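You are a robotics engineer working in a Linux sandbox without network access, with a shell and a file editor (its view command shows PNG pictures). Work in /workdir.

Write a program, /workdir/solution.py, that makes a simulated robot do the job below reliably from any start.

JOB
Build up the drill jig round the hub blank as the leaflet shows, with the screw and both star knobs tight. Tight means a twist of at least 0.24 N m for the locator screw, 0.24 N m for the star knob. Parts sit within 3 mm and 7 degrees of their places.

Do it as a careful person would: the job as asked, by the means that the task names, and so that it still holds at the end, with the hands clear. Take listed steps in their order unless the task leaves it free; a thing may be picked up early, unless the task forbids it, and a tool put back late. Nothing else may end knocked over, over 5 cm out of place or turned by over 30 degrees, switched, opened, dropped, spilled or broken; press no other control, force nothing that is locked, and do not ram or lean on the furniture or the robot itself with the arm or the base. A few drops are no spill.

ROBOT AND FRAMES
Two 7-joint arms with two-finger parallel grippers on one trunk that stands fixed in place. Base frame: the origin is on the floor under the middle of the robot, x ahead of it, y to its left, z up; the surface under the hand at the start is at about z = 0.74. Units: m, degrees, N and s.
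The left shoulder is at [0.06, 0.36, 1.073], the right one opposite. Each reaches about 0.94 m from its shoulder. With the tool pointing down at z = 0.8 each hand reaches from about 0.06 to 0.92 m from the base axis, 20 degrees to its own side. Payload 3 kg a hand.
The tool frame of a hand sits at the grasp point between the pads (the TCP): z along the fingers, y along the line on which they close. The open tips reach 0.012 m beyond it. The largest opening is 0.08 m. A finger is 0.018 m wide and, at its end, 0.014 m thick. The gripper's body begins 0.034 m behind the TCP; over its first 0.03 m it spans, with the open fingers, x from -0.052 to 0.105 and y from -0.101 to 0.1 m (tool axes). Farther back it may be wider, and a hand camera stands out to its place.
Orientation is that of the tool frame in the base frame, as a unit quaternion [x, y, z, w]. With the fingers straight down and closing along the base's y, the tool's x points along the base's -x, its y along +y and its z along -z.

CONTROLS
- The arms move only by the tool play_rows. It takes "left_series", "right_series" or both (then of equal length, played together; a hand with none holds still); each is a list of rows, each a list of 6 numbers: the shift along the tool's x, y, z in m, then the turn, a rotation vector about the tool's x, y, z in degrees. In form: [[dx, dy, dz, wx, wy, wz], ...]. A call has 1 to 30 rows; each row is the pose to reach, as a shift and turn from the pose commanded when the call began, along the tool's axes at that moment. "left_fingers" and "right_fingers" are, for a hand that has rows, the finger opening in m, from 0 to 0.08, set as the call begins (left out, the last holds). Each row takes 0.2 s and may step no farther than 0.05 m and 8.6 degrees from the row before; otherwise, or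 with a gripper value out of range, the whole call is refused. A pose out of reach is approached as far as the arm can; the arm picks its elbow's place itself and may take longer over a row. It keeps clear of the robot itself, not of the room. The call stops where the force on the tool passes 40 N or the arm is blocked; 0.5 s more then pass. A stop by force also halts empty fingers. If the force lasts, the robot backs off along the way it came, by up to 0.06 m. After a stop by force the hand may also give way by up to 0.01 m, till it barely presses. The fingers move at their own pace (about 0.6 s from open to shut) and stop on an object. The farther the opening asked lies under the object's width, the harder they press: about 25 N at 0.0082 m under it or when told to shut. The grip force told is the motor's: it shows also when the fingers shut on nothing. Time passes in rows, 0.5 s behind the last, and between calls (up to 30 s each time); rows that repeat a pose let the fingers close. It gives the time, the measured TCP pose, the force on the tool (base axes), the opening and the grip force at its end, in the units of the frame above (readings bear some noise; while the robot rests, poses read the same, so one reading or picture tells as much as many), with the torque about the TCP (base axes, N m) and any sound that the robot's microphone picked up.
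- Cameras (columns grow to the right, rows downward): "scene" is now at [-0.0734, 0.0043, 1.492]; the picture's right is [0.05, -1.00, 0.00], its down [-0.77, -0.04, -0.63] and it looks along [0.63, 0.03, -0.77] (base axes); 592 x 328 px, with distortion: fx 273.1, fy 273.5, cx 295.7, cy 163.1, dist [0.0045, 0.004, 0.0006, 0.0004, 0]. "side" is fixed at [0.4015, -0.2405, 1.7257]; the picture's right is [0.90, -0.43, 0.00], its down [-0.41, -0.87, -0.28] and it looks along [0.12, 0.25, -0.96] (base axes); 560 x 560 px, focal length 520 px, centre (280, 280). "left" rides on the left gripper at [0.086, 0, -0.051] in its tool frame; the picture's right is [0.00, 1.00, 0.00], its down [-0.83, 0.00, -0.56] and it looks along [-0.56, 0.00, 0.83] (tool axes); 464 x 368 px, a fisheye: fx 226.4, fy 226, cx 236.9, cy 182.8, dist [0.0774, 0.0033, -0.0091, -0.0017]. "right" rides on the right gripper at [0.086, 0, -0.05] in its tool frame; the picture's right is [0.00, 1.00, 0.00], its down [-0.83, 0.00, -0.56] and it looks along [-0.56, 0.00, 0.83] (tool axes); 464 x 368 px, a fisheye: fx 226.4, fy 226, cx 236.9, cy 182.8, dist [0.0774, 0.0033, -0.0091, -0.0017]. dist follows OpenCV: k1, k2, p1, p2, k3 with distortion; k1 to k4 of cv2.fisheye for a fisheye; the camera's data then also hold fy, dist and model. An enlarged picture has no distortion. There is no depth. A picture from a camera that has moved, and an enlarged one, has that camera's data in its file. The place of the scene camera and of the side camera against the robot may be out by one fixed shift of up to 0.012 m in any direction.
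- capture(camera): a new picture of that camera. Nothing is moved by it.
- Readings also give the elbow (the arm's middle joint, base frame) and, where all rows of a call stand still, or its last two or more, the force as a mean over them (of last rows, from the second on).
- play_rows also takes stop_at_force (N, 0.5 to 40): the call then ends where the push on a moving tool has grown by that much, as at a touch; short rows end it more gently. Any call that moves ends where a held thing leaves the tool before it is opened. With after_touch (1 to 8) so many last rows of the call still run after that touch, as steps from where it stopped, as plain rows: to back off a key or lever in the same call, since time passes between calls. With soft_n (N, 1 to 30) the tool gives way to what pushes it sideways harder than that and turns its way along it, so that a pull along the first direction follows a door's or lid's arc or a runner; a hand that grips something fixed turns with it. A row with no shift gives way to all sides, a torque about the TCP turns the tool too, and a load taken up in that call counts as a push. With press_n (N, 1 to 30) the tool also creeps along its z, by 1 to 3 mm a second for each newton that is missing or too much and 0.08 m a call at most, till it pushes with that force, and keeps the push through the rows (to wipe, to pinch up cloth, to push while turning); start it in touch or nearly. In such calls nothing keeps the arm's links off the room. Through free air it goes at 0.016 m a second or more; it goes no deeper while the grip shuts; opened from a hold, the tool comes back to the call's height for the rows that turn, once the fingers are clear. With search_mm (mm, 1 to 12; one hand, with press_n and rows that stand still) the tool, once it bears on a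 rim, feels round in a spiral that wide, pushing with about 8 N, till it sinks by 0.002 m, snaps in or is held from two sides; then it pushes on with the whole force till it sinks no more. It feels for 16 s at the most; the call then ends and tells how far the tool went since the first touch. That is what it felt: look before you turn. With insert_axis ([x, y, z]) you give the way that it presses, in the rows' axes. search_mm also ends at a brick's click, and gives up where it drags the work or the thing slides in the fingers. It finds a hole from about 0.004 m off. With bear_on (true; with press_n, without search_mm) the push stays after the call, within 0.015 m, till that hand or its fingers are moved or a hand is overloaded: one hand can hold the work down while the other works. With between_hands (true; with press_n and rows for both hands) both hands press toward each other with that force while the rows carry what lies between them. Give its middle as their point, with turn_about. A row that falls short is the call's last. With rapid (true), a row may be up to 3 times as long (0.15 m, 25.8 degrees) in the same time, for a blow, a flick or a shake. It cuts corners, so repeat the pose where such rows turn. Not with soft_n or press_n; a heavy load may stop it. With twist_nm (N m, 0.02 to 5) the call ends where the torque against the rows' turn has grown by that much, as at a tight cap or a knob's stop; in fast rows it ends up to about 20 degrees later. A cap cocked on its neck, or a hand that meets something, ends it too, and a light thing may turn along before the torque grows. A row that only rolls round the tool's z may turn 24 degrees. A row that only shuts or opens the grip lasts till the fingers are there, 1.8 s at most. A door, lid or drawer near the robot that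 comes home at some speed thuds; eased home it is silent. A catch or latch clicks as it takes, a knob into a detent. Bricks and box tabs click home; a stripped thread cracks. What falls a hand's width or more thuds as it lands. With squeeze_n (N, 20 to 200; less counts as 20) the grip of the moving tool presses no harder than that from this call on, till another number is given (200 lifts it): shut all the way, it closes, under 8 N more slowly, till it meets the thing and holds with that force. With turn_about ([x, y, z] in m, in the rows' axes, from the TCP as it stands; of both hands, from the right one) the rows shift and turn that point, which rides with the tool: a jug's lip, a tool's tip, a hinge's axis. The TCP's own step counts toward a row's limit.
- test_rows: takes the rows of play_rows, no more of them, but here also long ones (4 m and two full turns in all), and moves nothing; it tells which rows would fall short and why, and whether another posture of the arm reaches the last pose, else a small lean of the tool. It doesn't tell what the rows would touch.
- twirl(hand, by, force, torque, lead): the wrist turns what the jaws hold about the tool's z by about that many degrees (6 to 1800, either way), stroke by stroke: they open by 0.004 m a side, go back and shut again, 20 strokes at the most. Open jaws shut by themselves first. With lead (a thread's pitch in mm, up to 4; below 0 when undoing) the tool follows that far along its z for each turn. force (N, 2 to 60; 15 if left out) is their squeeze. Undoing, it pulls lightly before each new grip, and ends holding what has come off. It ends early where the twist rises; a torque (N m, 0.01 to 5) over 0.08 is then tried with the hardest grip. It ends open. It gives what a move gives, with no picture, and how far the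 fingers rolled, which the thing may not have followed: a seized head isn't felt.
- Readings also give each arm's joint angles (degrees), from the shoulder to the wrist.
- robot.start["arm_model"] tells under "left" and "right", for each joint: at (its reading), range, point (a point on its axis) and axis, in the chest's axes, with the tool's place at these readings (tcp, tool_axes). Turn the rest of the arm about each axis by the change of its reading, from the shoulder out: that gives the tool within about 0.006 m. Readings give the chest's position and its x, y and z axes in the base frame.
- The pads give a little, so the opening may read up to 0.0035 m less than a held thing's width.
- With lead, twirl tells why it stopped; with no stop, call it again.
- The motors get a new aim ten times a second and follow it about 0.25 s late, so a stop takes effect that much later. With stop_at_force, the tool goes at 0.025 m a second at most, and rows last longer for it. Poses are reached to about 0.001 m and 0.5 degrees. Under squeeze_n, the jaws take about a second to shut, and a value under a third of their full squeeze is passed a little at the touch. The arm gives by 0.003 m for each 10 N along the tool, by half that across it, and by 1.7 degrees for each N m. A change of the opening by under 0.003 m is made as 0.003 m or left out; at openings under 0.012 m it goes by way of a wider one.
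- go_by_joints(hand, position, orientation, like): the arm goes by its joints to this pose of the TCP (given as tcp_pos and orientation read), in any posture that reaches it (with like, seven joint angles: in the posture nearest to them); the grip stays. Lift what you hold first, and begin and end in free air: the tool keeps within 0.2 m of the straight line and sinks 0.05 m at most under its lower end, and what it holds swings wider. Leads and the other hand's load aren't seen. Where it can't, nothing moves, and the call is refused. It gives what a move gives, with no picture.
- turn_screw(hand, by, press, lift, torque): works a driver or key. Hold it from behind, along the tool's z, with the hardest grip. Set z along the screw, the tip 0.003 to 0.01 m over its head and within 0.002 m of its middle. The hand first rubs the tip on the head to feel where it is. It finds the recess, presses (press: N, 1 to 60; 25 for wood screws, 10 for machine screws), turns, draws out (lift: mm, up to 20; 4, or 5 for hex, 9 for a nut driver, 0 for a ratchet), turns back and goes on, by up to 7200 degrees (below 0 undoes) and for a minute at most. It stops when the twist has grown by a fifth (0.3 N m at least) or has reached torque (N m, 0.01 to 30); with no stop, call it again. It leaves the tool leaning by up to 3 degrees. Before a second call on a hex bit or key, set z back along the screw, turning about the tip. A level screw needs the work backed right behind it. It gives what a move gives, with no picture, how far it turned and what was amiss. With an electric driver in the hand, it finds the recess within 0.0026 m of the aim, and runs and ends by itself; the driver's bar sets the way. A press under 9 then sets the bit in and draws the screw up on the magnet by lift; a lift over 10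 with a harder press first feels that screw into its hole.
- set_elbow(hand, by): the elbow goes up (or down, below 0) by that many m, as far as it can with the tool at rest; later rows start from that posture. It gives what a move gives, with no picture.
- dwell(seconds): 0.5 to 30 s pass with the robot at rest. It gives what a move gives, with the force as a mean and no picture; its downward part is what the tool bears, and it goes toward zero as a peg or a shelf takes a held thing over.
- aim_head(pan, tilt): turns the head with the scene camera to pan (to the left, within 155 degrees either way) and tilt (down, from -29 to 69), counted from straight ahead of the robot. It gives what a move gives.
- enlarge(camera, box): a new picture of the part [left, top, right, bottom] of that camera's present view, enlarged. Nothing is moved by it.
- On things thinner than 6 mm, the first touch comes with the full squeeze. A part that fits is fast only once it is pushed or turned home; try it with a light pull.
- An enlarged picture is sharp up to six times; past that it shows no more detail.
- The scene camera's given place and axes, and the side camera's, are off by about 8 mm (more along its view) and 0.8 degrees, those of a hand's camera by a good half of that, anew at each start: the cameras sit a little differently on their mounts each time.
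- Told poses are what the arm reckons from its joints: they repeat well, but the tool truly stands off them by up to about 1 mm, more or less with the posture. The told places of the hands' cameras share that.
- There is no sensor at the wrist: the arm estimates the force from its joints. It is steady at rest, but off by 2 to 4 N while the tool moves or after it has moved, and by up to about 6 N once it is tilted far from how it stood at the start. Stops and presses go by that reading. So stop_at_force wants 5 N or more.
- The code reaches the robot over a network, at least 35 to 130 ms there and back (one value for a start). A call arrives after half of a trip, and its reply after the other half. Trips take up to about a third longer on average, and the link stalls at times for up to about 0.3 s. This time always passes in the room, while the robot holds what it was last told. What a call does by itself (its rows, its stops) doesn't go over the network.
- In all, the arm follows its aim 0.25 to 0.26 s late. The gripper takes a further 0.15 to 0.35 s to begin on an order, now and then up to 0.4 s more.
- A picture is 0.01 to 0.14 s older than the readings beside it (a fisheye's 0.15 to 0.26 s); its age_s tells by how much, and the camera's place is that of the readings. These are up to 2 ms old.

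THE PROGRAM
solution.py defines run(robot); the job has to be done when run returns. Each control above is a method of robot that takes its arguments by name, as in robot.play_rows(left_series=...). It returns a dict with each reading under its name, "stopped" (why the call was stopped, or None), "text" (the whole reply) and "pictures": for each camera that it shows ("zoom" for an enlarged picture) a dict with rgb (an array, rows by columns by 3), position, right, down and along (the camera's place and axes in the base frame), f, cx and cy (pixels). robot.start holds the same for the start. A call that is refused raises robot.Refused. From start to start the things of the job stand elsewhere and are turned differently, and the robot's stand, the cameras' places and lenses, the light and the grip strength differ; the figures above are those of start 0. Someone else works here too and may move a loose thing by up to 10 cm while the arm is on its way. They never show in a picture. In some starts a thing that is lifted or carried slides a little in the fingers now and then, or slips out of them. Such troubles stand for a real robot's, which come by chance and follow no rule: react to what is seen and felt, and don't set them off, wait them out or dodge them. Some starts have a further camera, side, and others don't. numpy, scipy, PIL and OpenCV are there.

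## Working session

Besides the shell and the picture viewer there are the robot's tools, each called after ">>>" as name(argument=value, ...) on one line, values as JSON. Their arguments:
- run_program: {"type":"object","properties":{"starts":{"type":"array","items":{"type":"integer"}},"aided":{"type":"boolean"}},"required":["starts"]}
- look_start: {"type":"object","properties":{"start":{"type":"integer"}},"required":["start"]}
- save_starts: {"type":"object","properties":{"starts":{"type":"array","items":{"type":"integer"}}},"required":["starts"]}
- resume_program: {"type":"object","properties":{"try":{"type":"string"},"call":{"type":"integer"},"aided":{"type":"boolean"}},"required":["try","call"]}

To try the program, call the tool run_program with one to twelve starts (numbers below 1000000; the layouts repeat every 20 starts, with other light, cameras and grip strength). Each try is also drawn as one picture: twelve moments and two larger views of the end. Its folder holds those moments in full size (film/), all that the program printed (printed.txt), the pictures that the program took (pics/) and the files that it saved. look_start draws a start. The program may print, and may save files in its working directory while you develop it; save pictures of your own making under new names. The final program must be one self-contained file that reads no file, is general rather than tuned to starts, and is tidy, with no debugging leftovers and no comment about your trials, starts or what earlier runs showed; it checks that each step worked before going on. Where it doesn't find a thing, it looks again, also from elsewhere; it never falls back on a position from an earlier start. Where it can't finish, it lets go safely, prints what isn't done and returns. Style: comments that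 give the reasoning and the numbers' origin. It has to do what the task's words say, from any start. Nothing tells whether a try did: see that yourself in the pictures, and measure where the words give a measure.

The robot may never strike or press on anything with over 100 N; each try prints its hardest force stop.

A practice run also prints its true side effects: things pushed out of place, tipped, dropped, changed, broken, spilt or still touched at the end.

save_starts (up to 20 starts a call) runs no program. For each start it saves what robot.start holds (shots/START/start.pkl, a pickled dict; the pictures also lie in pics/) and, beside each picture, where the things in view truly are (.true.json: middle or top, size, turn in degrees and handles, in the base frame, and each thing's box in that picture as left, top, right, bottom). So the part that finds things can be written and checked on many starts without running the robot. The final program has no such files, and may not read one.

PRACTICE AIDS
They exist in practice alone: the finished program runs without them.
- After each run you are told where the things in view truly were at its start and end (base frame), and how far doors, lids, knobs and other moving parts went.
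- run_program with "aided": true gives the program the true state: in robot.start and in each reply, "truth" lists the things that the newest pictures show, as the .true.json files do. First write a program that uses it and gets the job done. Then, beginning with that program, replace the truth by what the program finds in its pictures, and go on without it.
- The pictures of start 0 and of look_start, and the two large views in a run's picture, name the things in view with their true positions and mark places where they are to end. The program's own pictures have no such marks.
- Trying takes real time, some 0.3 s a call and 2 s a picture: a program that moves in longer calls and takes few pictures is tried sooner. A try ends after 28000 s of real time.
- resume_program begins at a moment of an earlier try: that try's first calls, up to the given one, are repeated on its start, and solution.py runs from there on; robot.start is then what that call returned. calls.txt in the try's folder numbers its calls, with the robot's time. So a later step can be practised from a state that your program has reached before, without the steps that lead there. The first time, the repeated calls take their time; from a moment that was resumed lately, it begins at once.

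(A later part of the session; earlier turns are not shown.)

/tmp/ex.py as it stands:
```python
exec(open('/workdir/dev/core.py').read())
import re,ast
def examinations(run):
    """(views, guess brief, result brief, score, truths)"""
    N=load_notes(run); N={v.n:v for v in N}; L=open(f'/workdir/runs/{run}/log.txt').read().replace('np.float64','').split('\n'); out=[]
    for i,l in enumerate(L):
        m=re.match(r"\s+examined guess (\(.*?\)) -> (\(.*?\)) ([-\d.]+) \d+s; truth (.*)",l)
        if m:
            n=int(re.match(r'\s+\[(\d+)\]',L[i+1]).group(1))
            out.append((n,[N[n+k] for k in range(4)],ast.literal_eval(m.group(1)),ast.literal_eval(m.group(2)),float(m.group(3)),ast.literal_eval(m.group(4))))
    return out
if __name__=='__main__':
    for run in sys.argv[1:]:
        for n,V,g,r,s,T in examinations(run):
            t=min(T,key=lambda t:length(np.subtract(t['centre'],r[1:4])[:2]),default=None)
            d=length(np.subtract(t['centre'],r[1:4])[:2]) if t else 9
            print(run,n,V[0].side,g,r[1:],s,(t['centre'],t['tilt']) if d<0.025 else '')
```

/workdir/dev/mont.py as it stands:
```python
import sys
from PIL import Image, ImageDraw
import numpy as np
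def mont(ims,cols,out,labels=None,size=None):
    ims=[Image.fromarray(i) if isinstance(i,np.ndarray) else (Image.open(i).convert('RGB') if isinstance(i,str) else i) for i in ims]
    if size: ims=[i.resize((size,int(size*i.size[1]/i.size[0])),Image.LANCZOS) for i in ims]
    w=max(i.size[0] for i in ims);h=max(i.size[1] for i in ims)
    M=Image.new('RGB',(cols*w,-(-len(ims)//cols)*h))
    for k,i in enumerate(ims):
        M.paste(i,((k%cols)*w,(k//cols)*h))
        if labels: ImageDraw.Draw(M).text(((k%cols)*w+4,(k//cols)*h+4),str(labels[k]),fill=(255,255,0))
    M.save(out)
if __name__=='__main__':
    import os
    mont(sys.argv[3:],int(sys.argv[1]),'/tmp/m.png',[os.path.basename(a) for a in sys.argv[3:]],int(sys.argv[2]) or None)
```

```bash
cd /workdir; sed -n '361,$p' src/60_job.py
```

```text
    # -- Picking up and setting down ----------------------------------------

    def can_fit(self, arm, shape):
        """Whether the arm reaches the place where the next thing of this shape is needed."""
        return arm.spare_reach(overhead(Pose(self.next_step(shape).pose.pos, DOWN))) > 15 * MM

    def best_grip(self, part, built):
        """The least awkward way to take a part, as (cost, arm, grip)."""
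        shape, options = part.shape, []
        grips = [grip for pitch in shape.pitches for grip in grasps(shape, pitch)]
        if not part.upright and shape.most_tilt >= 90:  # the hub and the plate cannot be handed over
            grips += pinches(part)
        for arm in self.arms:
            in_reach = self.can_fit(arm, shape)
            for grip in grips:
                # Unless it can be fitted or handed over like this, it has to be set down and taken again.
                hold = grip.tool.inverse()
                detour = 0 if ready(hold) and in_reach or passable(shape, hold) else 4 if by_top(hold) else 10
                options.append((grip.handicap + detour, arm, grip))
        points = self.obstacles([thing for thing in built + self.loose if thing is not part], part.pose.pos)
        best = np.inf, None, None
        for handicap, arm, grip in sorted(options, key=lambda option: option[0]):
            if handicap < best[0]:
                tool = part.pose @ grip.tool
                cost = handicap + self.cost(arm, tool, grip.opening, points)
                if cost < best[0]:
                    best = min(best, (cost + 2 * blind(tool, points), arm, grip), key=lambda option: option[0])
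        return best

    def close_in(self, arm, part, grip, in_air=False):
        """From 70 mm away, brings the fingers round the part by sight, and shuts them."""
        shape, views = part.shape, []
        rise, tilt = (0.1 * MM, 0.01) if part.upright else (2 * MM, 1)
        span = max(2 * shape.radius, shape.height * (not part.upright))
        for gap, reach in ((70 * MM, 9 * MM), (25 * MM, 3 * MM), (0, 2 * MM)):
            goal = backed_off(part.pose @ grip.tool, gap)
            if views and arm.go(goal, stride=5 * MM, rest=1, stop_at_force=10) and arm.gap_to(goal) > 2 * MM:
                raise Trouble(f"the hand met something on its way to the {shape.name}")
            view = arm.look(part.middle, span + 26 * MM + 2 * reach)
            yaws = steps(12, 4) if part.upright and not views and len(shape.search_yaws) > 1 else (0,)
            pose, fit = locate([view], shape, part.pose, reach, deviations(5 * MM, rise, tilt, 5), yaws,
                               part.pose.axes if in_air else np.eye(3))
            if fit > 0.25:
                views.append(view)
                part.pose = refine(views, shape, pose, deviations(3 * MM, 3 * MM, tilt, 3)) if len(views) > 1 else pose
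            elif gap:  # in the last look a neighbour may hide it
                raise Trouble(f"the {shape.name} is not where it was")
        if arm.gap_to(part.pose @ grip.tool) > 0.7 * MM:
            arm.go(part.pose @ grip.tool, stride=MM, rest=1, stop_at_force=10)
        arm.seize(part, grip)

    def take(self, parts):
        """Shuts the fingers on the easiest of the parts, or on one that has fallen on the jig; gives the arm."""
        def on_jig(part):
            return part.middle[2] > self.floor + BASE.height and self.base.gap_to(part.middle) < 10 * MM

        options = [(*self.best_grip(part, self.done), part) for part in parts]
        cost, arm, grip, part = min(options, key=lambda option: option[0] - 50 * on_jig(option[3]))
        self.loose.remove(part)
        self.lost = part
        if cost == np.inf:
            raise Trouble(f"the hands cannot get at the {part.shape.name}")
        self.bumps.append(part.pose @ grip.tool)  # like its being lost, this holds until it is in the hand
        self.travel(arm, backed_off(part.pose @ grip.tool, 70 * MM), fingers=grip.opening)
        self.close_in(arm, part, grip)
        self.bumps.pop()
        self.lost = None
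        if part.shape is KEY and self.rack.ground.frame is None:
            self.rack.pose = part.pose
        return arm

    def pick(self, parts):
        arm = self.take(parts)
        arm.move(arm.aim.raised(self.rack.entry + 5 * MM if arm.held.shape is KEY else 12 * MM), stride=6 * MM)
        return arm

    def release(self, arm):
        arm.let_go()
        arm.move(backed_off(arm.aim, 45 * MM), rest=1)

    def best_pose(self, arm, poses, handicaps=0):
        """Of poses for the held thing at one place, the index of the one that is least awkward for the hand."""
        points = self.obstacles(self.done + self.loose, poses[0].pos)
        costs = [self.cost(arm, arm.tool_for(pose), arm.ajar, points) for pose in poses]
        if min(costs) == np.inf:
            raise Trouble(f"the {arm.side} arm cannot bring the {arm.held.shape.name} to its place")
        return int(np.argmin(np.add(costs, handicaps)))

    def set_down(self, arm):
        """Sets the held part down on a free spot: upright if the grip allows, else as it hangs in the hand."""
        def wanted(places):
            near = (length((places - arm.shoulder)[..., :2]) < 0.72) & (arm.cramped(places) == 0)
            return near & (places[..., 0] < self.base.pose.pos[0] + 0.03)

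        shape, hold = arm.held
        spot = min(self.bench.free_spots(self.done + self.loose, wanted),
                   key=lambda spot: self.best_grip(Thing(shape, Pose(spot)), self.steps)[0])
        axes = np.eye(3) if by_top(hold) else DOWN @ hold.axes
        pose = Pose(spot - axes @ UP * shape.height / 2, axes)
        bottom = min(pose.out(shape.skin)[:, 2].min(), lowest(arm.tool_for(pose), arm.ajar) - 2 * MM)
        poses = [pose.raised(self.floor - bottom).spun(yaw, UP * shape.height / 2) for yaw in range(0, 360, 30)]
        retaking = 0 if by_top(hold) else [min(self.best_grip(Thing(shape, pose), self.done)[0], 50) for pose in poses]
        part = Thing(shape, poses[self.best_pose(arm, poses, retaking)])
        self.carry(arm, arm.tool_for(part.pose).raised(25 * MM))
        arm.see_held()
        goal = arm.tool_for(part.pose)
        arm.move(goal.raised(6 * MM), stride=8 * MM, stop_at_force=20)
        arm.go(goal.raised(-8 * MM), stride=1.5 * MM, stop_at_force=7)
        arm.check_hold()
        if arm.pose.pos[2] > goal.pos[2] + 5 * MM:
            self.bench.rule_out(spot)
            raise Trouble(f"there is no room to set the {shape.name} down")
        self.lost = part
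        self.release(arm)
        if not part.upright:  # it may have tipped or rolled
            fit, part = self.examine(part)
            if fit < DOUBTFUL:
                raise Trouble(f"the {shape.name} has not stayed where it was put")
        self.loose.append(part)
        self.lost = None

    def hand_over(self, giver):
        """Rights a fallen part: both hands lean towards each other, and the free one takes it by its top."""
        (shape, hold), taker = giver.held, self.other(giver)
        lean = turn([0, (hold.tilt - 180) / 2, 0])
        self.carry(giver, Pose([0.45, 0, TRAVEL], hand_axes(-90 * giver.sign) @ lean))
        giver.check_hold()
        part = Thing(shape, giver.pose @ hold)
        grip = min(grasps(shape), key=lambda grip: abs(taker.coordinates(part.pose @ grip.tool)[6] + 80 * taker.sign))
        taker.move(*(backed_off(part.pose @ grip.tool, gap) for gap in (0.2, 70 * MM)), rest=1, fingers=grip.opening)
        giver.trusted = False  # if this fails, the part is laid down and taken anew
        self.close_in(taker, part, grip, in_air=True)
        self.release(giver)

    def put_away(self, arm):
        if arm.held.shape is KEY and by_top(arm.held.pose):
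            self.insert(arm, self.rack)
            self.loose.append(Thing(KEY, self.rack.pose))
            self.release(arm)
        else:
            self.set_down(arm)

    def fetch(self, shape):
        """Ends with a thing of this shape held straight from its top; gives the arm."""
        for _ in range(8):
            arm = next((arm for arm in self.arms if arm.held), None)
            parts = [part for part in self.loose if part.shape is shape]
            if arm is None and not parts:
                self.lost = Thing(shape, self.base.pose)
                raise Trouble(f"no {shape.name} has been seen")
            if arm is None:
                self.pick(parts)
            elif arm.held.shape is shape and arm.trusted and ready(arm.held.pose) and self.can_fit(arm, shape):
                return arm
            elif arm.held.shape is shape and arm.trusted and passable(*arm.held):
                self.hand_over(arm)
            else:
                self.put_away(arm)
        raise Trouble(f"the {shape.name} could not be taken by its top")

    def make_room(self):
        """Moves into the open those parts that the growing jig would shut in."""
        for arm in self.arms:
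            if arm.held:
                self.set_down(arm)
        for part in [part for part in self.loose if part.shape.small]:
            last = max(k for k, step in enumerate(self.steps) if step.shape is part.shape)
            if self.best_grip(part, self.steps[:last])[0] > max(self.best_grip(part, self.done)[0] + 3, 7):
                self.set_down(self.pick([part]))

    # -- Fitting the parts --------------------------------------------------

    def line_up(self, arm, step):
        """Brings the held thing over the step's seat by sight; gives the tool's pose for it there."""
        shape, views = arm.held.shape, []
        poses = [step.pose.spun(yaw) for yaw in step.yaws]
        # Near the wrist's stop the hand strays by up to 5 mm, which would pull a part off its thread.
        # So the twirl's strokes of half a turn are centred in the wrist's range.
        winding = np.array([abs(arm.wrist(arm.tool_for(pose)) - 90) / 15 for pose in poses]) * (step.lead > 0)
        yaw = step.yaws[self.best_pose(arm, poses, winding + step.handicaps)]
        for gap, around, reach in ((32 * MM, 150 * MM, 6 * MM), (14 * MM, 50 * MM, 2 * MM)):
            goal = arm.tool_for(step.pose.spun(yaw)).raised(step.entry + gap)
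            if views:
                arm.move(goal, stride=20 * MM, rest=1)
            else:
                self.carry(arm, goal)
            arm.see_held()
            views.append(arm.look(step.pose.out(UP * (step.entry + gap / 3)), 2 * shape.radius + around))
            views[-1].blockers = self.done + [Thing(shape, arm.pose @ arm.held.pose)]
            if not self.see_host(views, step.host, reach):
                self.bumps.append(arm.tool_for(step.pose.spun(yaw)))
                self.find_again(arm, step.ground)
                raise Trouble(f"the {step.host.shape.name} is not where it was")
        return arm.tool_for(step.pose.spun(yaw))

    def lower(self, arm, goal, entry):
        """Feels the held thing down to the goal from `entry` over it; gives how far it stays short."""
        arm.move(goal.raised(entry + 3 * MM), stride=2 * MM, rest=1)
        arm.settle(goal.raised(entry + 2 * MM))
        arm.go(goal.raised(-4 * MM), stride=1.5 * MM, stop_at_force=8)
        for _ in range(2):
            arm.check_hold()
            offset = arm.pose.pos - goal.pos
            # Farther aside than it feels round, a search has dragged the jig along: then the thing is in.
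            if offset[2] < min(2 * MM, 0.4 * entry) or length(offset[:2]) > 5 * MM:
                break
            arm.search()
        return arm.pose.pos[2] - goal.pos[2]

    def insert(self, arm, step):
        """Sets the held thing into its seat or onto its thread; gives the tool's pose for it when home."""
        goal = self.line_up(arm, step)
        if step.lead and not ready(arm.held.pose):
            raise Trouble(f"the {step.shape.name} has turned in the fingers")
        # After a touch the hand gives way, so a seated part reads up to 3 mm short.
        if self.lower(arm, goal.raised(step.thread), step.entry - step.thread) > 3.2 * MM:
            self.bumps.append(goal)
            arm.trusted = False
            arm.move(arm.aim.at_height(goal.pos[2] + step.entry + 10 * MM), stride=3 * MM)
            raise Trouble(f"the {step.shape.name} does not go into its place")
        return goal

    def screw_down(self, arm, step, goal):
        """Turns the part between the fingers down its thread; they end open."""
        torque = TIGHT if step.shape is KNOB else 0.12  # the screw is tightened with the key
        arm.held = None
        left = arm.pose.pos[2] - goal.pos[2] - 1.5 * MM
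        for _ in range(6):
            reply = arm.work(self.robot.twirl, by=1800, force=20, torque=torque, lead=step.lead)
            if "torque asked for" in (reply["stopped"] or ""):
                return
            if not arm.holds():
                raise Trouble(f"the {step.shape.name} has come off its thread")
            # The hand lags behind the thread, so it is brought down to where the part must be by now.
            left = max(left - reply["fingers rolled"] / 360 * step.lead * MM, 0)
            arm.go(arm.aim.at_height(goal.pos[2] + left), stride=1.5 * MM, stop_at_force=8)
        raise Trouble(f"the {step.shape.name} does not get tight")

    def seated(self, arm, step, reach):
        """Whether the part is seen in its seat, with the jig within `reach` of where it was."""
        shape = step.shape
        views = [arm.look(step.middle, 2 * shape.radius + 64 * MM + 2 * reach)]
        views[0].blockers = self.done + [step]
        self.see_host(views, step.host, reach)
        poses = [step.pose.spun(yaw) for yaw in (shape.search_yaws if shape is KNOB else (0,))]
        fits = []
        # One view hardly tells a shift along its ray, so a place over the seat has to match clearly better.
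        for rise, handicap in ((0, 0), (step.entry + 3 * MM, 0.08)):
            pose = search(views, shape, poses, (steps(rise / 2, 0.5 * MM) + rise / 2)[:, None] * UP, 0.7 * MM)
            pose = refine(views, shape, pose, deviations(0.5 * MM, 0.5 * MM, 0.01, 5))
            fits.append((match(views, shape, pose) - handicap, pose))
        fit, pose = max(fits, key=lambda option: option[0])
        return fit > 0.4 and length(pose.pos - step.pose.pos) < 2.5 * MM

    def fit(self, step):
        """Puts a part in. One that trouble has left on its thread is not pulled at, but turned on."""
        caught = [part for part in self.loose if step.has_caught(part)]
        if caught:
            arm = self.take(caught)
            goal = arm.aim.raised(step.pose.pos[2] - (arm.pose @ arm.held.pose).pos[2])
        else:
            arm = self.fetch(step.shape)
            goal = self.insert(arm, step)
        self.lost = Thing(*step)  # until it is seen in its seat
        if step.lead:
            self.screw_down(arm, step, goal)
        self.release(arm)
        if not self.seated(arm, step, 3 * MM):
            self.travel(arm, Pose(arm.aim.raised(40 * MM).pos, hand_axes(arm.middle_yaw(goal.pos) + 45 * arm.sign)))
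            if not self.seated(arm, step, 9 * MM):
                self.bumps.append(goal)
                raise Trouble(f"the {step.shape.name} is not seen in its seat")
        self.done.append(step)
        self.lost = None

    def tighten(self, screw):
        """Tightens the locator screw with the key."""
        head = Step(KEY, height=(screw.seat.pos[2] + SCREW.height - TIP.low) / MM, host=screw.host,
                    entry=18)  # from that much higher the black tip is seen beside the black head
        arm = self.fetch(KEY)
        goal = self.line_up(arm, head)
        arm.move(goal.raised(7 * MM), stride=8 * MM)
        arm.settle(goal.raised(4 * MM))
        report = arm.work(self.robot.turn_screw, by=1080, press=10, lift=5, torque=TIGHT)["stopped"]
        slack = arm.aim
        # The proof is a slow further turn, which has to meet clearly more than the twist asked for.
        stopped = arm.go([slack.spun(-angle) for angle in range(1, 16)], twist_nm=0.33)
        arm.move(slack, rest=1)  # drawn out under twist, the key would drag the jig along
        arm.move(slack.raised(15 * MM), stride=3 * MM)
        if "torque grew" not in (stopped or ""):
            self.bumps.append(slack)
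            raise Trouble(f"the key has not tightened the screw: {report}")

    def return_key(self):
        holding = [arm for arm in self.arms if arm.held and by_top(arm.held.pose)]
        self.put_away(holding[0] if holding else self.fetch(KEY))

    # -- Keeping going ------------------------------------------------------

    def recover(self):
        """After trouble the hands draw back and go up, with whatever they still hold."""
        for arm in self.arms:
            if arm.held and not arm.holds():
                arm.held, self.lost = None, Thing(arm.held.shape, arm.pose @ arm.held.pose)
            if not arm.parked and arm.aim.pos[2] < TRAVEL + 25 * MM:
                arm.go(backed_off(arm.aim, 25 * MM), stride=5 * MM)
                if not arm.held:
                    arm.go(overhead(arm.aim))

    def attempt(self, action, *arguments):
        """Tries an action up to eight times; tells whether it worked."""
        for _ in range(8):
            try:
                if self.lost:
                    self.find_lost()
                action(*arguments)
                return True
            except (Trouble, self.robot.Refused) as trouble:
                print(f"Setback: {trouble}.")
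                self.recover()
        self.lost = None
        return False

    def leave(self, arm, put):
        """Leaves the hand empty and clear of the work."""
        if arm.held:
            put(arm)
        self.park(arm)

    def build(self):
        """Works through the tasks as far as they succeed; gives the words for those left undone."""
        undone, stuck = [], False
        for words, action, *arguments in self.tasks:
            if stuck or not self.attempt(action, *arguments):
                undone.append(words)
                stuck = stuck or action not in (self.make_room, self.return_key)  # nothing builds on these
        for arm in sorted(self.arms, key=lambda arm: arm.held is None):
            if not any(self.attempt(self.leave, arm, put) for put in (self.put_away, self.set_down)):
                undone.append(f"empty and withdraw the {arm.side} hand")
        return undone


def run(robot):
    undone = Job(robot).build()
    print("Not done: " + "; ".join(undone) + "." if undone else "The jig is built.")
```

```bash
cd /workdir; cat dev/main.py; cat dev/lg.sh; cat dev/core.py; grep -n -i "twirl" runs/028_start908/printed.txt | cut -c1-600 | head -20; grep -n twirl runs/028_start908/calls.txt | cut -c1-200
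```

```text
_run=run
def run(robot):
    dev_run(robot,_run)
# short log: sh dev/lg.sh run
grep -vE "see_held|see_host|calibrat|set_elbow|seated fit|   held |find_jig fit" /workdir/runs/$1/log.txt | sed 's/np.float64//g; s/examine fit.*/EX/' | grep -v " EX$" | cut -c1-${2:-230}
import glob,pickle,sys
sys.path.insert(0,'/workdir/dev')
for _f in sorted(glob.glob('/workdir/src/*.py')): exec(compile(open(_f).read(),_f,'exec'))
from mont import mont
np.set_printoptions(suppress=True,linewidth=200,precision=4)
def draw(view,items,scale=1):
    im=cv2.resize(view.rgb,None,fx=scale,fy=scale,interpolation=cv2.INTER_CUBIC).copy()
    for shape,pose in items:
        for u in view.outline(shape,pose)[1]:
            cv2.circle(im,tuple(np.round(((u+0.5)*scale-0.5)*16).astype(int)),16,(0,255,0) if getattr(shape,'paint','')!='steel' else (255,0,0),-1,cv2.LINE_AA,4)
    return im
def ortho(view,c,z,half,px):
    s=np.arange(-half,half,px); X,Y=np.meshgrid(-s,-s,indexing='ij')
    P=np.stack([c[0]+X,c[1]+Y,np.full_like(X,z)],-1)
    return sample(view.rgb,view.project(P))
def pack(v,tag=''):
    return dict(tag=tag,hue=v.hue,side=v.side,pic=dict(rgb=v.rgb,position=v.told.pos,right=v.told.axes[:,0],down=v.told.axes[:,1],along=v.told.axes[:,2],f=v.focal[0],fy=v.focal[1],cx=v.centre[0],cy=v.centre[1],dist=v.bend,model='fisheye' if v.bend is not None else None),tool=(v.tool.pos,v.tool.axes),opening=v.opening,mount=((v.told.inverse()@v.pose).pos,(v.told.inverse()@v.pose).axes))
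def unpack(d,mount=None):
    v=View(d['pic'],d.get('side','left'),mount or Pose(*d['mount']),Pose(*d['tool']),d['opening'],d['hue'] if d.get('hue') is not None else bench_hue(d['pic']['rgb'])); v.tag=d['tag']; return v
NOTES=[]
def note(tag,views,things,fit):
    """dev only: overlay pictures"""
    import os
    os.makedirs('ov',exist_ok=True)
    for v in views:
        n=len(NOTES); NOTES.append(pack(v,tag))
        NOTES[-1]['things']=[(t.shape.name,t.pose.pos,t.pose.axes) for t in things]
        NOTES[-1]['blockers']=[(t.shape.name,t.pose.pos,t.pose.axes) for t in v.blockers]
        pickle.dump(NOTES[-1],open(f'ov/{n:03d}.pkl','wb'))
        cv2.imwrite(f'ov/{n:03d}_{tag}.jpg',draw(v,things)[...,::-1])
        print(f'   [{n}] {tag} fit {fit:.2f}',[(t.pose.pos.round(4).tolist(),round(t.pose.yaw,1)) for t in things])
SHAPES={s.name:s for s in list(globals().values()) if isinstance(s,Shape)}
def layout_of(robot):
    T=pickle.load(open('/workdir/alltruth.pkl','rb'))
    now=np.array([t['centre'] for t in robot.start['truth']])
    return min(T,key=lambda k:np.linalg.norm(now[:,None]-np.array([t['centre'] for t in T[k]]),axis=2).min(1).sum()),T
def load_notes(run):
    out=[]
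    for f in sorted(glob.glob(f'/workdir/runs/{run}/ov/*.pkl')):
        d=pickle.load(open(f,'rb')); v=unpack(d)
        v.things=[Thing(SHAPES[n],Pose(p,a)) for n,p,a in d['things']]
        v.blockers=[Thing(SHAPES[n],Pose(p,a)) for n,p,a in d['blockers']]
        v.n=int(f[-7:-4]); out.append(v)
    return out
def bright(im,g=0.6): return (255*(im/255.)**g).astype(np.uint8)
class Timed:
    """dev only: real time per control, and the non-reading lines of replies"""
    def __init__(s,r): s.r=r; s.start=r.start; s.Refused=r.Refused; s.T={}; s.last=None; s.t=0
    def __getattr__(s,n):
        import time
        def f(**k):
            t=time.time(); rep=getattr(s.r,n)(**k); e=s.T.setdefault(n,[0,0]); e[0]+=1; e[1]+=time.time()-t
            if n in('twirl','turn_screw','set_elbow') or k.get('search_mm') or k.get('press_n') or (rep.get('stopped') and 'as much as was asked' not in rep['stopped']) or 'sound' in rep.get('text','') or 'short' in rep.get('text','') or 'reach' in rep.get('text',''):
                import re
                print('   >>',n,rep.get('t'),rep.get('stopped'),'|',' / '.join(l for l in rep['text'].split('\n') if not re.match(r'(left_|right_|chest|t:|head pan)',l))[:700])
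            s.t=rep.get('t',s.t)
            if 'truth' in rep: s.last=rep['truth']
            return rep
        return f
def load_start(s):
    f=glob.glob(f'/workdir/runs/00[89]_start{100+s}/views.pkl')[0]
    return [unpack(d) for d in pickle.load(open(f,'rb'))]
def load_cal(s):
    M=pickle.load(open('/workdir/dev/mounts.pkl','rb')); V=load_start(s)
    for v in V:
        side=v.tag.split()[0] if ' ' in v.tag else 'left'
        v.side=side; v.pose=v.told@Pose(*M[s,side][:2])
    return V,Pose(*M[s,'right'][2:])
def truth_things(s):
    T=pickle.load(open('/workdir/alltruth.pkl','rb'))
    return [Thing(SHAPES[t['name']],Pose([*t['centre'][:2],t['foot_top_z'][0]],spin(t['yaw']+(90 if t['name'] in('jig base','bush plate') else 0)))) for t in T[s%20]]
def found_things(s):
    return [Thing(SHAPES[n],Pose(p,a)) for n,p,a in pickle.load(open('/workdir/dev/found.pkl','rb'))[s]]
class Pk(pickle.Pickler):
    def persistent_id(s,o):
        if isinstance(o,type) and globals().get(o.__name__) is o and o.__module__==Pose.__module__: return ('c',o.__name__)
        if isinstance(o,Shape): return ('s',o.name)
        if isinstance(o,Timed): return ('r',)
def load_job(path,robot):
    class U(pickle.Unpickler):
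        def persistent_load(s,p): return globals()[p[1]] if p[0]=='c' else SHAPES[p[1]] if p[0]=='s' else robot
    job=U(open(path,'rb')).load()
    if job.bench and not hasattr(job.bench,'own'): job.bench.own=np.ones(job.bench.area.shape,bool)
    import os
    S=pickle.load(open(sorted(glob.glob(os.path.dirname(path).replace('/state','')+'/survey*.pkl') or glob.glob(os.environ.get('HUE','/workdir/runs/024_start810')+'/survey014.pkl'))[0],'rb'))
    for a in job.arms:
        if not hasattr(a,'hue'): a.hue=bench_hue([d for d in S if d['side']==a.side][0]['pic']['rgb'])
    for s in job.steps:
        if not hasattr(s,'handicaps'): s.handicaps=0
    job.rack.yaws,job.rack.handicaps=(0,180),(0,1000)
    if robot:
        for a in job.arms: a.read(robot.start)
    return job
def true_of(robot,shape): return [{k:v for k,v in t.items() if k in('centre','yaw','tilt')} for t in robot.last or [] if t['name']==shape.name]
def brief(t): return (t.shape.name[:9],*t.middle.round(3).tolist(),round(t.pose.tilt))
def dev_run(robot,body):
    """dev only: log to a file, overlay every match outside the surveys"""
    import time,traceback,os
    global match,identify,close_fit,still_there
    out=sys.stdout; sys.stdout=open('log.txt','w',buffering=1); t0=time.time()
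    robot=Timed(robot); m0,i0,c0,s0=match,identify,close_fit,still_there
    def m(views,shape,pose,slack=0.3*MM):
        f=m0(views,shape,pose,slack)
        name=sys._getframe(2 if sys._getframe(1).f_code.co_name=='locate' else 1).f_code.co_name
        if views and name not in('likeness','sightings','still_there'): note(name,views[-1:],[Thing(shape,pose)],f)
        return f
    def i(views,missing,*a,**k):
        r=i0(views,missing,*a,**k)
        print(f'   identified {len(r)} of {len(missing)}',[brief(t) for t in r]); return r
    def c(views,guess,floor):
        t=time.time(); score,part=c0(views,guess,floor)
        print('   examined guess',brief(guess),'->',brief(part),f'{score:.2f} {time.time()-t:.0f}s; truth',true_of(robot,part.shape))
        note('examine',views,[part],score); return score,part
    def st(views,part):
        r=s0(views,part)
        if not r: print('   gone',brief(part))
        return r
    match,identify,close_fit,still_there=m,i,c,st
    def trace(cls,name,before=None,after=None):
        f0=getattr(cls,name)
        def f(*a,**k):
            if before: before(*a,**k)
            r=f0(*a,**k)
            if after: after(r,*a,**k)
            return r
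        f.__name__=name
        setattr(cls,name,f)
    r0=Arm.read
    def rd(a,rep):
        a.force=np.array(rep[a.side+'_force']); a.joints=np.array(rep[a.side+'_joint angles']).round(); return r0(a,rep)
    Arm.read=rd
    def at(job,action,*a):
        n=sum(v[0] for v in robot.T.values()); print('==',action.__name__,*[x.shape.name for x in a if hasattr(x,'shape')],'call',n,'t',robot.t,*[x.joints for x in job.arms])
        os.makedirs('state',exist_ok=True); Pk(open(f'state/{n:03d}.pkl','wb')).dump(job)
    trace(Job,'attempt',at)
    trace(Job,'survey',None,lambda r,j:(pickle.dump([pack(v,'survey') for v in r],open(f'survey{len(NOTES):03d}.pkl','wb')),Pk(open(f'survey{len(NOTES):03d}.job','wb')).dump(j),print('   surveyed',len(NOTES),'lost',j.lost and brief(j.lost),'real',round(time.time()-t0))))
    trace(Job,'close_in',lambda j,arm,part,grip,**k:print(f'   take {arm.side} {brief(part)} hand {arm.coordinates(part.pose@grip.tool)[3:].round()} tool {(grip.tool.pos/MM).round(1)} holdtilt {grip.tool.tilt:.0f} width {grip.width/MM:.1f} handicap {grip.handicap:.1f}'))
    trace(Job,'set_down',lambda j,arm:print('   set down',arm.held.shape.name),lambda r,j,arm:print('   set down at',brief(j.loose[-1])))
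    trace(Job,'hand_over',lambda j,arm:print('   hand over',arm.held.shape.name),lambda r,j,arm:print('   handed over',[a.joints for a in j.arms]))
    trace(Job,'calibrate',None,lambda r,j,arm:print('   calibrated',arm.side,r))
    trace(Job,'lower',None,lambda r,j,arm,goal,e:print('   down',(arm.pose.pos-goal.pos)/MM,arm.force))
    trace(Job,'screw_down',lambda j,arm,s,goal:print('   twirl from',arm.side,arm.joints,round(arm.wrist(arm.pose))),lambda r,j,arm,s,goal:print('   turned to',(arm.pose.pos-goal.pos)/MM,arm.joints))
    trace(Arm,'work',None,lambda r,a,c,**k:print('      now at',a.pose.pos,a.joints))
    trace(Job,'seated',None,lambda r,j,arm,s,reach:print('   seated',r,((Pose(NOTES[-2]['things'][0][1]).pos-s.pose.pos)/MM).round(1)))
    trace(Arm,'search',lambda a:print('   search from',a.pose.pos))
    trace(Arm,'seize',None,lambda r,a,p,w:print('   seized',a.held.pose.pos/MM,round(a.held.pose.tilt,1),a.opening))
    trace(Arm,'see_held',None,lambda r,a:print('   held',a.held.pose.pos/MM,round(a.held.pose.tilt,1),a.opening))
    try: body(robot)
    except Exception: traceback.print_exc(file=sys.stdout)
    print('real',time.time()-t0,robot.T)
    sys.stdout=out
    print(''.join(l for l in open('log.txt') if l.startswith(('Setback','Traceback','Not done','The jig')))[:1200])
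115:115 260.4 s twirl
117:117 323.3 s twirl
119:119 377.7 s twirl
121:121 404.9 s twirl
123:123 434.4 s twirl
125:125 462.0 s twirl
```

```bash
cd /workdir; for r in 028_start908 028_start910 028_start911 028_start912 025_start901 025_start902 025_start905 025_start907; do echo == $r; grep -i "twirl" runs/$r/printed.txt | cut -c1-330; done; cat /tmp/t.py; cat dev/ex.py dev/exall.py
```

```text
== 028_start908
== 028_start910
== 028_start911
== 028_start912
== 025_start901
== 025_start902
== 025_start905
== 025_start907
exec(open('/workdir/dev/ex.py').read())
import time
from multiprocessing import Pool
cv2.setNumThreads(1)
def one(a):
    run,k=a; n,V,g,r,s,T=[e for e in examinations(run) if e[0]==k][0]
    shape=V[0].things[0].shape
    axes=np.eye(3) if g[4]<1 else V[0].things[0].pose.axes
    guess=Thing(shape,Pose(np.array(g[1:4])-axes@UP*shape.height/2,axes)); out=[]
    for _ in range(3):
        sc,guess=close_fit(V,guess,0.7395); out.append((round(float(sc),2),brief(guess)[1:]))
    print(run,n,'old',r[1:],s,out,flush=True)
with Pool(2) as p: p.map(one,[('028_start912',k) for k in (116,144,148,174,202)],1)
exec(open('/workdir/dev/core.py').read())
import re,ast
HUES={}
def load_note(run,n):
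    d=pickle.load(open(f'/workdir/runs/{run}/ov/{n:03d}.pkl','rb')); v=unpack(d)
    if run not in HUES:
        S=pickle.load(open(sorted(glob.glob(f'/workdir/runs/{run}/survey*.pkl'))[0],'rb')); HUES[run]={x['side']:bench_hue(x['pic']['rgb']) for x in S}
    v.hue=HUES[run][v.side]
    v.things=[Thing(SHAPES[n],Pose(p,a)) for n,p,a in d['things']]
    v.blockers=[Thing(SHAPES[n],Pose(p,a)) for n,p,a in d['blockers']]
    return v
def examinations(run):
    """(n, views, guess brief, result brief, score, truths)"""
    L=open(f'/workdir/runs/{run}/log.txt').read().replace('np.float64','').split('\n')
    for i,l in enumerate(L):
        m=re.match(r"\s+examined guess (\(.*?\)) -> (\(.*?\)) ([-\d.]+) \d+s; truth (.*)",l)
        if m:
            n=int(re.match(r'\s+\[(\d+)\]',L[i+1]).group(1))
            yield (n,[load_note(run,n+k) for k in range(4)],ast.literal_eval(m.group(1)),ast.literal_eval(m.group(2)),float(m.group(3)),ast.literal_eval(m.group(4)))
exec(open('/workdir/dev/ex.py').read().split("if __name__")[0])
from multiprocessing import Pool
import time
cv2.setNumThreads(1)
def one(run):
    out=[]
    for n,V,g,r,s,T in examinations(run):
        if s<0.1: continue
        shape=V[0].things[0].shape
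        t=min(T,key=lambda t:length(np.subtract(t['centre'],r[1:4])[:2]),default=None)
        real=t and length(np.subtract(t['centre'],r[1:4])[:2])<0.012 or shape is KEY
        if ONLY and not real or NAME not in shape.name: continue
        axes=np.eye(3) if g[4]<1 else V[0].things[0].pose.axes
        guess=Thing(shape,Pose(np.array(g[1:4])-axes@UP*shape.height/2,axes))
        if shape is KEY or shape is PLATE: guess=V[0].things[0]
        guess.pose=guess.pose.raised(max(0.738-guess.skin()[:,2].min(),0))
        t0=time.time(); score,part=close_fit(V,guess,0.7395)
        print(run,n,V[0].side,shape.name,'old',r[4],s,'new',brief(part)[1:],round(score,2),'TRUE' if real else '',(t['centre'],t['tilt']) if real and t else '',round(time.time()-t0),flush=True)
ONLY="only" in sys.argv; import os; NAME=os.environ.get("NAME","")
if __name__=='__main__':
    with Pool(2) as p: p.map(one,[a for a in sys.argv[1:] if a!='only'],1)
```

```bash
cd /workdir; for r in 028_start908 028_start910 028_start911 028_start912 025_start901 025_start902 025_start905 025_start907; do echo == $r; grep -E "twirl|now at|turned to" runs/$r/log.txt | cut -c1-260; done
```

```text
== 028_start908
   twirl from left [ 28.  36.  13. 110. -13.  35.   9.] 45
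   >> twirl 260.4 None | fingers rolled: 1120.0 / strokes: 7
      now at [ 0.5351 -0.0407  0.8018] [  -4.   50.   48.  107.  -50.   47. -190.]
   >> twirl 323.3 None | fingers rolled: 720.0 / strokes: 5
      now at [ 0.535  -0.0404  0.7987] [  -4.   50.   47.  107.  -51.   47. -190.]
   >> twirl 377.7 the force on the tool passed its limit at 40 N (the readings are from after the stop); the commanded pose is now the measured one | stops so far: 1, the hardest at 40 N / stopped: the force on the tool passed its limit at 40 N (the readings a
      now at [ 0.5313 -0.0414  0.7963] [ -20.   76.   72.  105.  -81.   70. -210.]
   >> twirl 404.9 the arm has no room for the strokes | stops so far: 1, the hardest at 40 N / fingers rolled: 2.0 / strokes: 5 / stopped: the arm has no room for the strokes
      now at [ 0.5336 -0.0422  0.797 ] [ -21.   79.   74.  104.  -83.   72. -210.]
   >> twirl 434.4 the arm has no room for the strokes | stops so far: 1, the hardest at 40 N / fingers rolled: 2.0 / strokes: 5 / stopped: the arm has no room for the strokes
      now at [ 0.5336 -0.0422  0.7968] [ -21.   79.   74.  104.  -83.   72. -210.]
   >> twirl 462.0 the arm has no room for the strokes | stops so far: 1, the hardest at 40 N / fingers rolled: 2.0 / strokes: 5 / stopped: the arm has no room for the strokes
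      now at [ 0.5337 -0.0422  0.7968] [ -21.   79.   74.  104.  -83.   72. -210.]
real 838.9872925281525 {'play_rows': [143, 269.46901845932007], 'enlarge': [44, 71.83901476860046], 'set_elbow': [4, 7.512032747268677], 'twirl': [6, 417.6876013278961]}
== 028_start910
   twirl from left [ 24.  25.   4. 129.  -4.  25.  69.] 112
   >> twirl 182.2 the twist at the wrist rose to the torque asked for | fingers rolled: 9.0 / strokes: 2 / stopped: the twist at the wrist rose to the torque asked for
      now at [0.5346 0.1107 0.8045] [ 23.  25.   4. 129.  -5.  26.  63.]
   turned to [-0.1175 -0.4898  7.3179] [ 23.  25.   4. 129.  -5.  26.  63.]
   twirl from right [ 42.  42.   3.  99.  -3.  39. -43.] -1
   >> twirl 322.3 None | fingers rolled: 1070.0 / strokes: 7
      now at [0.534  0.1121 0.8015] [ 59.  43. -15.  98.  16.  40. 116.]
   >> twirl 364.8 the twist at the wrist rose to the torque asked for | fingers rolled: 364.0 / strokes: 5 / stopped: the twist at the wrist rose to the torque asked for
      now at [0.5338 0.1106 0.7998] [ 28.  44.  19.  98. -19.  41. -36.]
   turned to [ 0.     -0.9     2.1976] [ 28.  44.  19.  98. -19.  41. -36.]
      now at [0.5368 0.117  0.8861] [ -1.  16.  27. 131.  -7.  33. -61.]
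      now at [0.5336 0.1143 0.8801] [ -4.  17.  30. 132. -10.  33. -71.]
   twirl from right [  34.   49.   19.   79.  -12.   57. -126.] 86
   >> twirl 1005.4 None | fingers rolled: 1150.0 / strokes: 7
      now at [0.5329 0.1835 0.8488] [ 55.  48.  -9.  80.  13.  57. 112.]
   >> twirl 1070.5 None | fingers rolled: 890.0 / strokes: 6
      now at [0.5333 0.1834 0.8408] [ 53.  48.  -6.  80.  10.  55. 104.]
   >> twirl 1097.1 the twist at the wrist rose to the torque asked for | fingers rolled: 135.0 / strokes: 3 / stopped: the twist at the wrist rose to the torque asked for
      now at [0.5343 0.1839 0.8385] [41. 49. 10. 80. -4. 54. 25.]
   turned to [-0.2497  0.4535 -1.2723] [41. 49. 10. 80. -4. 54. 25.]
   twirl from left [-106.  -31.  141.  121.   32.   38.   23.] 90
   >> twirl 1203.5 None | fingers rolled: 1120.0 / strokes: 7
      now at [0.5341 0.0389 0.8399] [-103.  -34.  137.  120.   38.   41. -201.]
   >> twirl 1268.5 None | fingers rolled: 900.0 / strokes: 6
      now at [0.534  0.0388 0.8342] [-100.  -37.  134.  120.   41.   41. -203.]
   >> twirl 1294.8 the twist at the wrist rose to the torque asked for | fingers rolled: 141.0 / strokes: 3 / stopped: the twist at the wrist rose to the torque asked for
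      now at [0.5343 0.0391 0.8353] [ -92.  -43.  125.  119.   51.   46. -146.]
   turned to [-1.1334 -0.7211  2.8777] [ -92.  -43.  125.  119.   51.   46. -146.]
real 3037.8002545833588 {'play_rows': [378, 1264.6970291137695], 'enlarge': [226, 318.0247461795807], 'twirl': [9, 1063.5469763278961], 'turn_screw': [2, 156.5137939453125], 'set_elbow': [16, 23.546644687652588]}
== 028_start911
   twirl from right [ 13.  47.  23.  93. -24.  45. -92.] 61
   >> twirl 253.4 None | fingers rolled: 1130.0 / strokes: 7
      now at [0.6352 0.0094 0.8014] [ 46.  46. -15.  93.  17.  44. 115.]
   >> twirl 289.1 the twist at the wrist rose to the torque asked for | fingers rolled: 312.0 / strokes: 4 / stopped: the twist at the wrist rose to the torque asked for
      now at [0.6354 0.0102 0.8002] [32. 45.  1. 93.  0. 43. 34.]
   turned to [-0.5828  0.4707  1.5274] [32. 45.  1. 93.  0. 43. 34.]
      now at [0.6324 0.008  0.8813] [ 36.  34.  -4. 100.   3.  42. -12.]
   twirl from right [  22.   49.   20.   81.  -19.   53. -122.] 87
   >> twirl 952.5 None | fingers rolled: 1150.0 / strokes: 7
      now at [0.6349 0.0821 0.8427] [ 48.  48. -14.  82.  13.  52. 112.]
   >> twirl 1019.1 None | fingers rolled: 900.0 / strokes: 6
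      now at [0.6346 0.0822 0.8389] [ 46.  48. -12.  82.  12.  51. 113.]
   >> twirl 1046.1 the twist at the wrist rose to the torque asked for | fingers rolled: 135.0 / strokes: 3 / stopped: the twist at the wrist rose to the torque asked for
      now at [0.6346 0.0822 0.8368] [32. 48.  7. 82. -6. 50. 22.]
   turned to [-0.9285  1.4531 -1.1379] [32. 48.  7. 82. -6. 50. 22.]
   twirl from left [ 23.  46.  17.  86. -15.  50.  54.] 91
   >> twirl 1145.6 None | fingers rolled: 1160.0 / strokes: 7
      now at [ 0.6346 -0.0617  0.8416] [   4.   56.   44.   84.  -43.   58. -193.]
   >> twirl 1212.8 None | fingers rolled: 900.0 / strokes: 6
      now at [ 0.6346 -0.0613  0.8358] [   4.   55.   42.   85.  -42.   55. -193.]
   >> twirl 1239.5 the twist at the wrist rose to the torque asked for | fingers rolled: 111.0 / strokes: 3 / stopped: the twist at the wrist rose to the torque asked for
      now at [ 0.6352 -0.0613  0.8363] [ 17.  48.  24.  86. -25.  50. -92.]
   turned to [-0.0338  0.1152  0.4794] [ 17.  48.  24.  86. -25.  50. -92.]
real 2966.8326494693756 {'play_rows': [406, 1314.2380797863007], 'enlarge': [235, 331.86743807792664], 'twirl': [8, 1089.3867590427399], 'turn_screw': [1, 38.661630153656006], 'set_elbow': [23, 29.336860418319702]}
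== 028_start912
   twirl from left [ 46.  56. -18.  74.  20.  53.  63.] 117
   >> twirl 267.6 None | fingers rolled: 1180.0 / strokes: 7
      now at [ 0.6851 -0.0394  0.801 ] [   8.   62.   36.   74.  -39.   56. -190.]
   >> twirl 302.6 the twist at the wrist rose to the torque asked for | fingers rolled: 260.0 / strokes: 4 / stopped: the twist at the wrist rose to the torque asked for
      now at [ 0.6854 -0.0388  0.7984] [ 21.  56.  16.  74. -17.  52. -67.]
   turned to [-0.4861 -0.3419  1.9136] [ 21.  56.  16.  74. -17.  52. -67.]
      now at [ 0.6864 -0.0362  0.8812] [ 16.  48.  21.  78. -13.  56. -66.]
   twirl from right [  10.   54.   30.   77.  -29.   57. -123.] 93
   >> twirl 1848.7 None | fingers rolled: 1150.0 / strokes: 7
      now at [0.6842 0.0328 0.8428] [ 41.  50. -12.  77.  12.  54. 107.]
   >> twirl 1912.1 None | fingers rolled: 900.0 / strokes: 6
      now at [0.6842 0.0327 0.8388] [ 41.  51. -12.  77.  12.  53. 107.]
   >> twirl 1937.2 the twist at the wrist rose to the torque asked for | fingers rolled: 135.0 / strokes: 3 / stopped: the twist at the wrist rose to the torque asked for
      now at [0.6842 0.0329 0.8372] [28. 50.  5. 78. -5. 52. 19.]
   turned to [ 0.3096 -0.1876 -0.0671] [28. 50.  5. 78. -5. 52. 19.]
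   twirl from right [  -6.   43.   32.   97.  -29.   49. -122.] 95
   >> twirl 2043.8 None | fingers rolled: 1160.0 / strokes: 7
      now at [ 0.6844 -0.1117  0.8448] [ 36.  39. -16.  98.  14.  45. 112.]
   >> twirl 2107.0 None | fingers rolled: 900.0 / strokes: 6
      now at [ 0.6834 -0.1114  0.8385] [ 36.  40. -16.  98.  14.  44. 113.]
   >> twirl 2132.0 the twist at the wrist rose to the torque asked for | fingers rolled: 111.0 / strokes: 3 / stopped: the twist at the wrist rose to the torque asked for
      now at [ 0.6838 -0.1113  0.8377] [19. 39.  4. 98. -3. 44. 20.]
   turned to [-0.4095 -1.5583  0.4485] [19. 39.  4. 98. -3. 44. 20.]
real 4106.282386779785 {'play_rows': [572, 2095.3975608348846], 'enlarge': [380, 559.6929640769958], 'set_elbow': [16, 24.127076387405396], 'twirl': [8, 979.0734748840332], 'turn_screw': [1, 39.96752452850342]}
== 025_start901
   >> twirl 266.1 None | fingers rolled: 1070.0 / strokes: 7
   >> twirl 330.9 the twist at the wrist rose to the torque asked for | fingers rolled: 544.0 / strokes: 8 / stopped: the twist at the wrist rose to the torque asked for
   turned to [ 0.2981 -0.7381  0.8964]
   >> twirl 828.8 None | fingers rolled: 1050.0 / strokes: 7
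   >> twirl 891.4 None | fingers rolled: 900.0 / strokes: 6
   >> twirl 926.4 the twist at the wrist rose to the torque asked for | fingers rolled: 234.0 / strokes: 4 / stopped: the twist at the wrist rose to the torque asked for
   turned to [-0.6695 -0.2389 -0.4809]
   >> twirl 1017.8 None | fingers rolled: 1070.0 / strokes: 7
   >> twirl 1081.0 None | fingers rolled: 900.0 / strokes: 6
   >> twirl 1115.9 the twist at the wrist rose to the torque asked for | fingers rolled: 209.0 / strokes: 4 / stopped: the twist at the wrist rose to the torque asked for
   turned to [-0.2191 -2.0275  0.6392]
real 2339.494494199753 {'play_rows': [347, 987.1856262683868], 'enlarge': [193, 280.2195324897766], 'set_elbow': [3, 8.015256404876709], 'twirl': [8, 898.7033398151398], 'turn_screw': [1, 43.207711696624756]}
== 025_start902
   >> twirl 321.8 None | fingers rolled: 1060.0 / strokes: 7
   >> twirl 367.6 the twist at the wrist rose to the torque asked for | fingers rolled: 410.0 / strokes: 5 / stopped: the twist at the wrist rose to the torque asked for
   turned to [-1.2254 -0.4352  1.9994]
   >> twirl 825.1 None | fingers rolled: 1060.0 / strokes: 7
   >> twirl 887.4 None | fingers rolled: 900.0 / strokes: 6
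   >> twirl 923.0 the twist at the wrist rose to the torque asked for | fingers rolled: 216.0 / strokes: 4 / stopped: the twist at the wrist rose to the torque asked for
   turned to [ 0.0238 -0.4467 -0.0616]
   >> twirl 1014.6 None | fingers rolled: 1070.0 / strokes: 7
   >> twirl 1077.7 None | fingers rolled: 900.0 / strokes: 6
   >> twirl 1112.7 the twist at the wrist rose to the torque asked for | fingers rolled: 209.0 / strokes: 4 / stopped: the twist at the wrist rose to the torque asked for
   turned to [-0.5887 -1.6258  1.9732]
real 2283.949917793274 {'play_rows': [322, 943.835250377655], 'enlarge': [186, 276.18384432792664], 'set_elbow': [11, 16.256986141204834], 'twirl': [8, 884.0381684303284], 'turn_screw': [1, 36.62230110168457]}
== 025_start905
   >> twirl 231.9 None | fingers rolled: 1070.0 / strokes: 7
   >> twirl 282.3 the twist at the wrist rose to the torque asked for | fingers rolled: 363.0 / strokes: 6 / stopped: the twist at the wrist rose to the torque asked for
   turned to [0.5087 0.795  0.0483]
   >> twirl 635.9 the grip shut on nothing | fingers rolled: 180.0 / strokes: 2 / stopped: the grip shut on nothing
   >> twirl 639.2 the jaws are shut, and hold nothing | fingers rolled: 0.0 / strokes: 0 / stopped: the jaws are shut, and hold nothing
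   >> twirl 642.1 the jaws are shut, and hold nothing | fingers rolled: 0.0 / strokes: 0 / stopped: the jaws are shut, and hold nothing
   >> twirl 645.0 the jaws are shut, and hold nothing | fingers rolled: 0.0 / strokes: 0 / stopped: the jaws are shut, and hold nothing
   >> twirl 647.9 the jaws are shut, and hold nothing | fingers rolled: 0.0 / strokes: 0 / stopped: the jaws are shut, and hold nothing
   >> twirl 650.7 the jaws are shut, and hold nothing | fingers rolled: 0.0 / strokes: 0 / stopped: the jaws are shut, and hold nothing
   >> twirl 866.6 None | fingers rolled: 1060.0 / strokes: 7
   >> twirl 929.6 None | fingers rolled: 900.0 / strokes: 6
   >> twirl 964.5 the twist at the wrist rose to the torque asked for | fingers rolled: 209.0 / strokes: 4 / stopped: the twist at the wrist rose to the torque asked for
   turned to [-0.7005  0.6896  0.5683]
   >> twirl 1098.9 None | fingers rolled: 1080.0 / strokes: 7
   >> twirl 1162.3 None | fingers rolled: 890.0 / strokes: 6
   >> twirl 1197.1 the twist at the wrist rose to the torque asked for | fingers rolled: 208.0 / strokes: 4 / stopped: the twist at the wrist rose to the torque asked for
   turned to [-0.5827 -0.4526  0.2029]
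real 2488.6388273239136 {'play_rows': [329, 985.4308285713196], 'enlarge': [190, 289.7719714641571], 'twirl': [14, 895.820300579071], 'turn_screw': [1, 36.32530951499939], 'set_elbow': [6, 12.840675830841064]}
== 025_start907
   >> twirl 261.9 None | fingers rolled: 1080.0 / strokes: 7
   >> twirl 305.1 the twist at the wrist rose to the torque asked for | fingers rolled: 312.0 / strokes: 5 / stopped: the twist at the wrist rose to the torque asked for
   turned to [-0.7366  0.5788  1.5644]
   >> twirl 802.8 None | fingers rolled: 1070.0 / strokes: 7
   >> twirl 867.4 None | fingers rolled: 900.0 / strokes: 6
   >> twirl 903.4 the twist at the wrist rose to the torque asked for | fingers rolled: 208.0 / strokes: 4 / stopped: the twist at the wrist rose to the torque asked for
   turned to [-0.2432  1.5531  0.3839]
   >> twirl 998.6 None | fingers rolled: 1080.0 / strokes: 7
   >> twirl 1063.0 None | fingers rolled: 900.0 / strokes: 6
   >> twirl 1099.6 the twist at the wrist rose to the torque asked for | fingers rolled: 208.0 / strokes: 4 / stopped: the twist at the wrist rose to the torque asked for
   turned to [-0.5648  0.0703  0.2662]
real 2202.746592283249 {'play_rows': [289, 830.8245666027069], 'enlarge': [164, 251.09693789482117], 'set_elbow': [6, 11.587043762207031], 'twirl': [8, 860.3580887317657], 'turn_screw': [2, 134.3697109222412]}
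```

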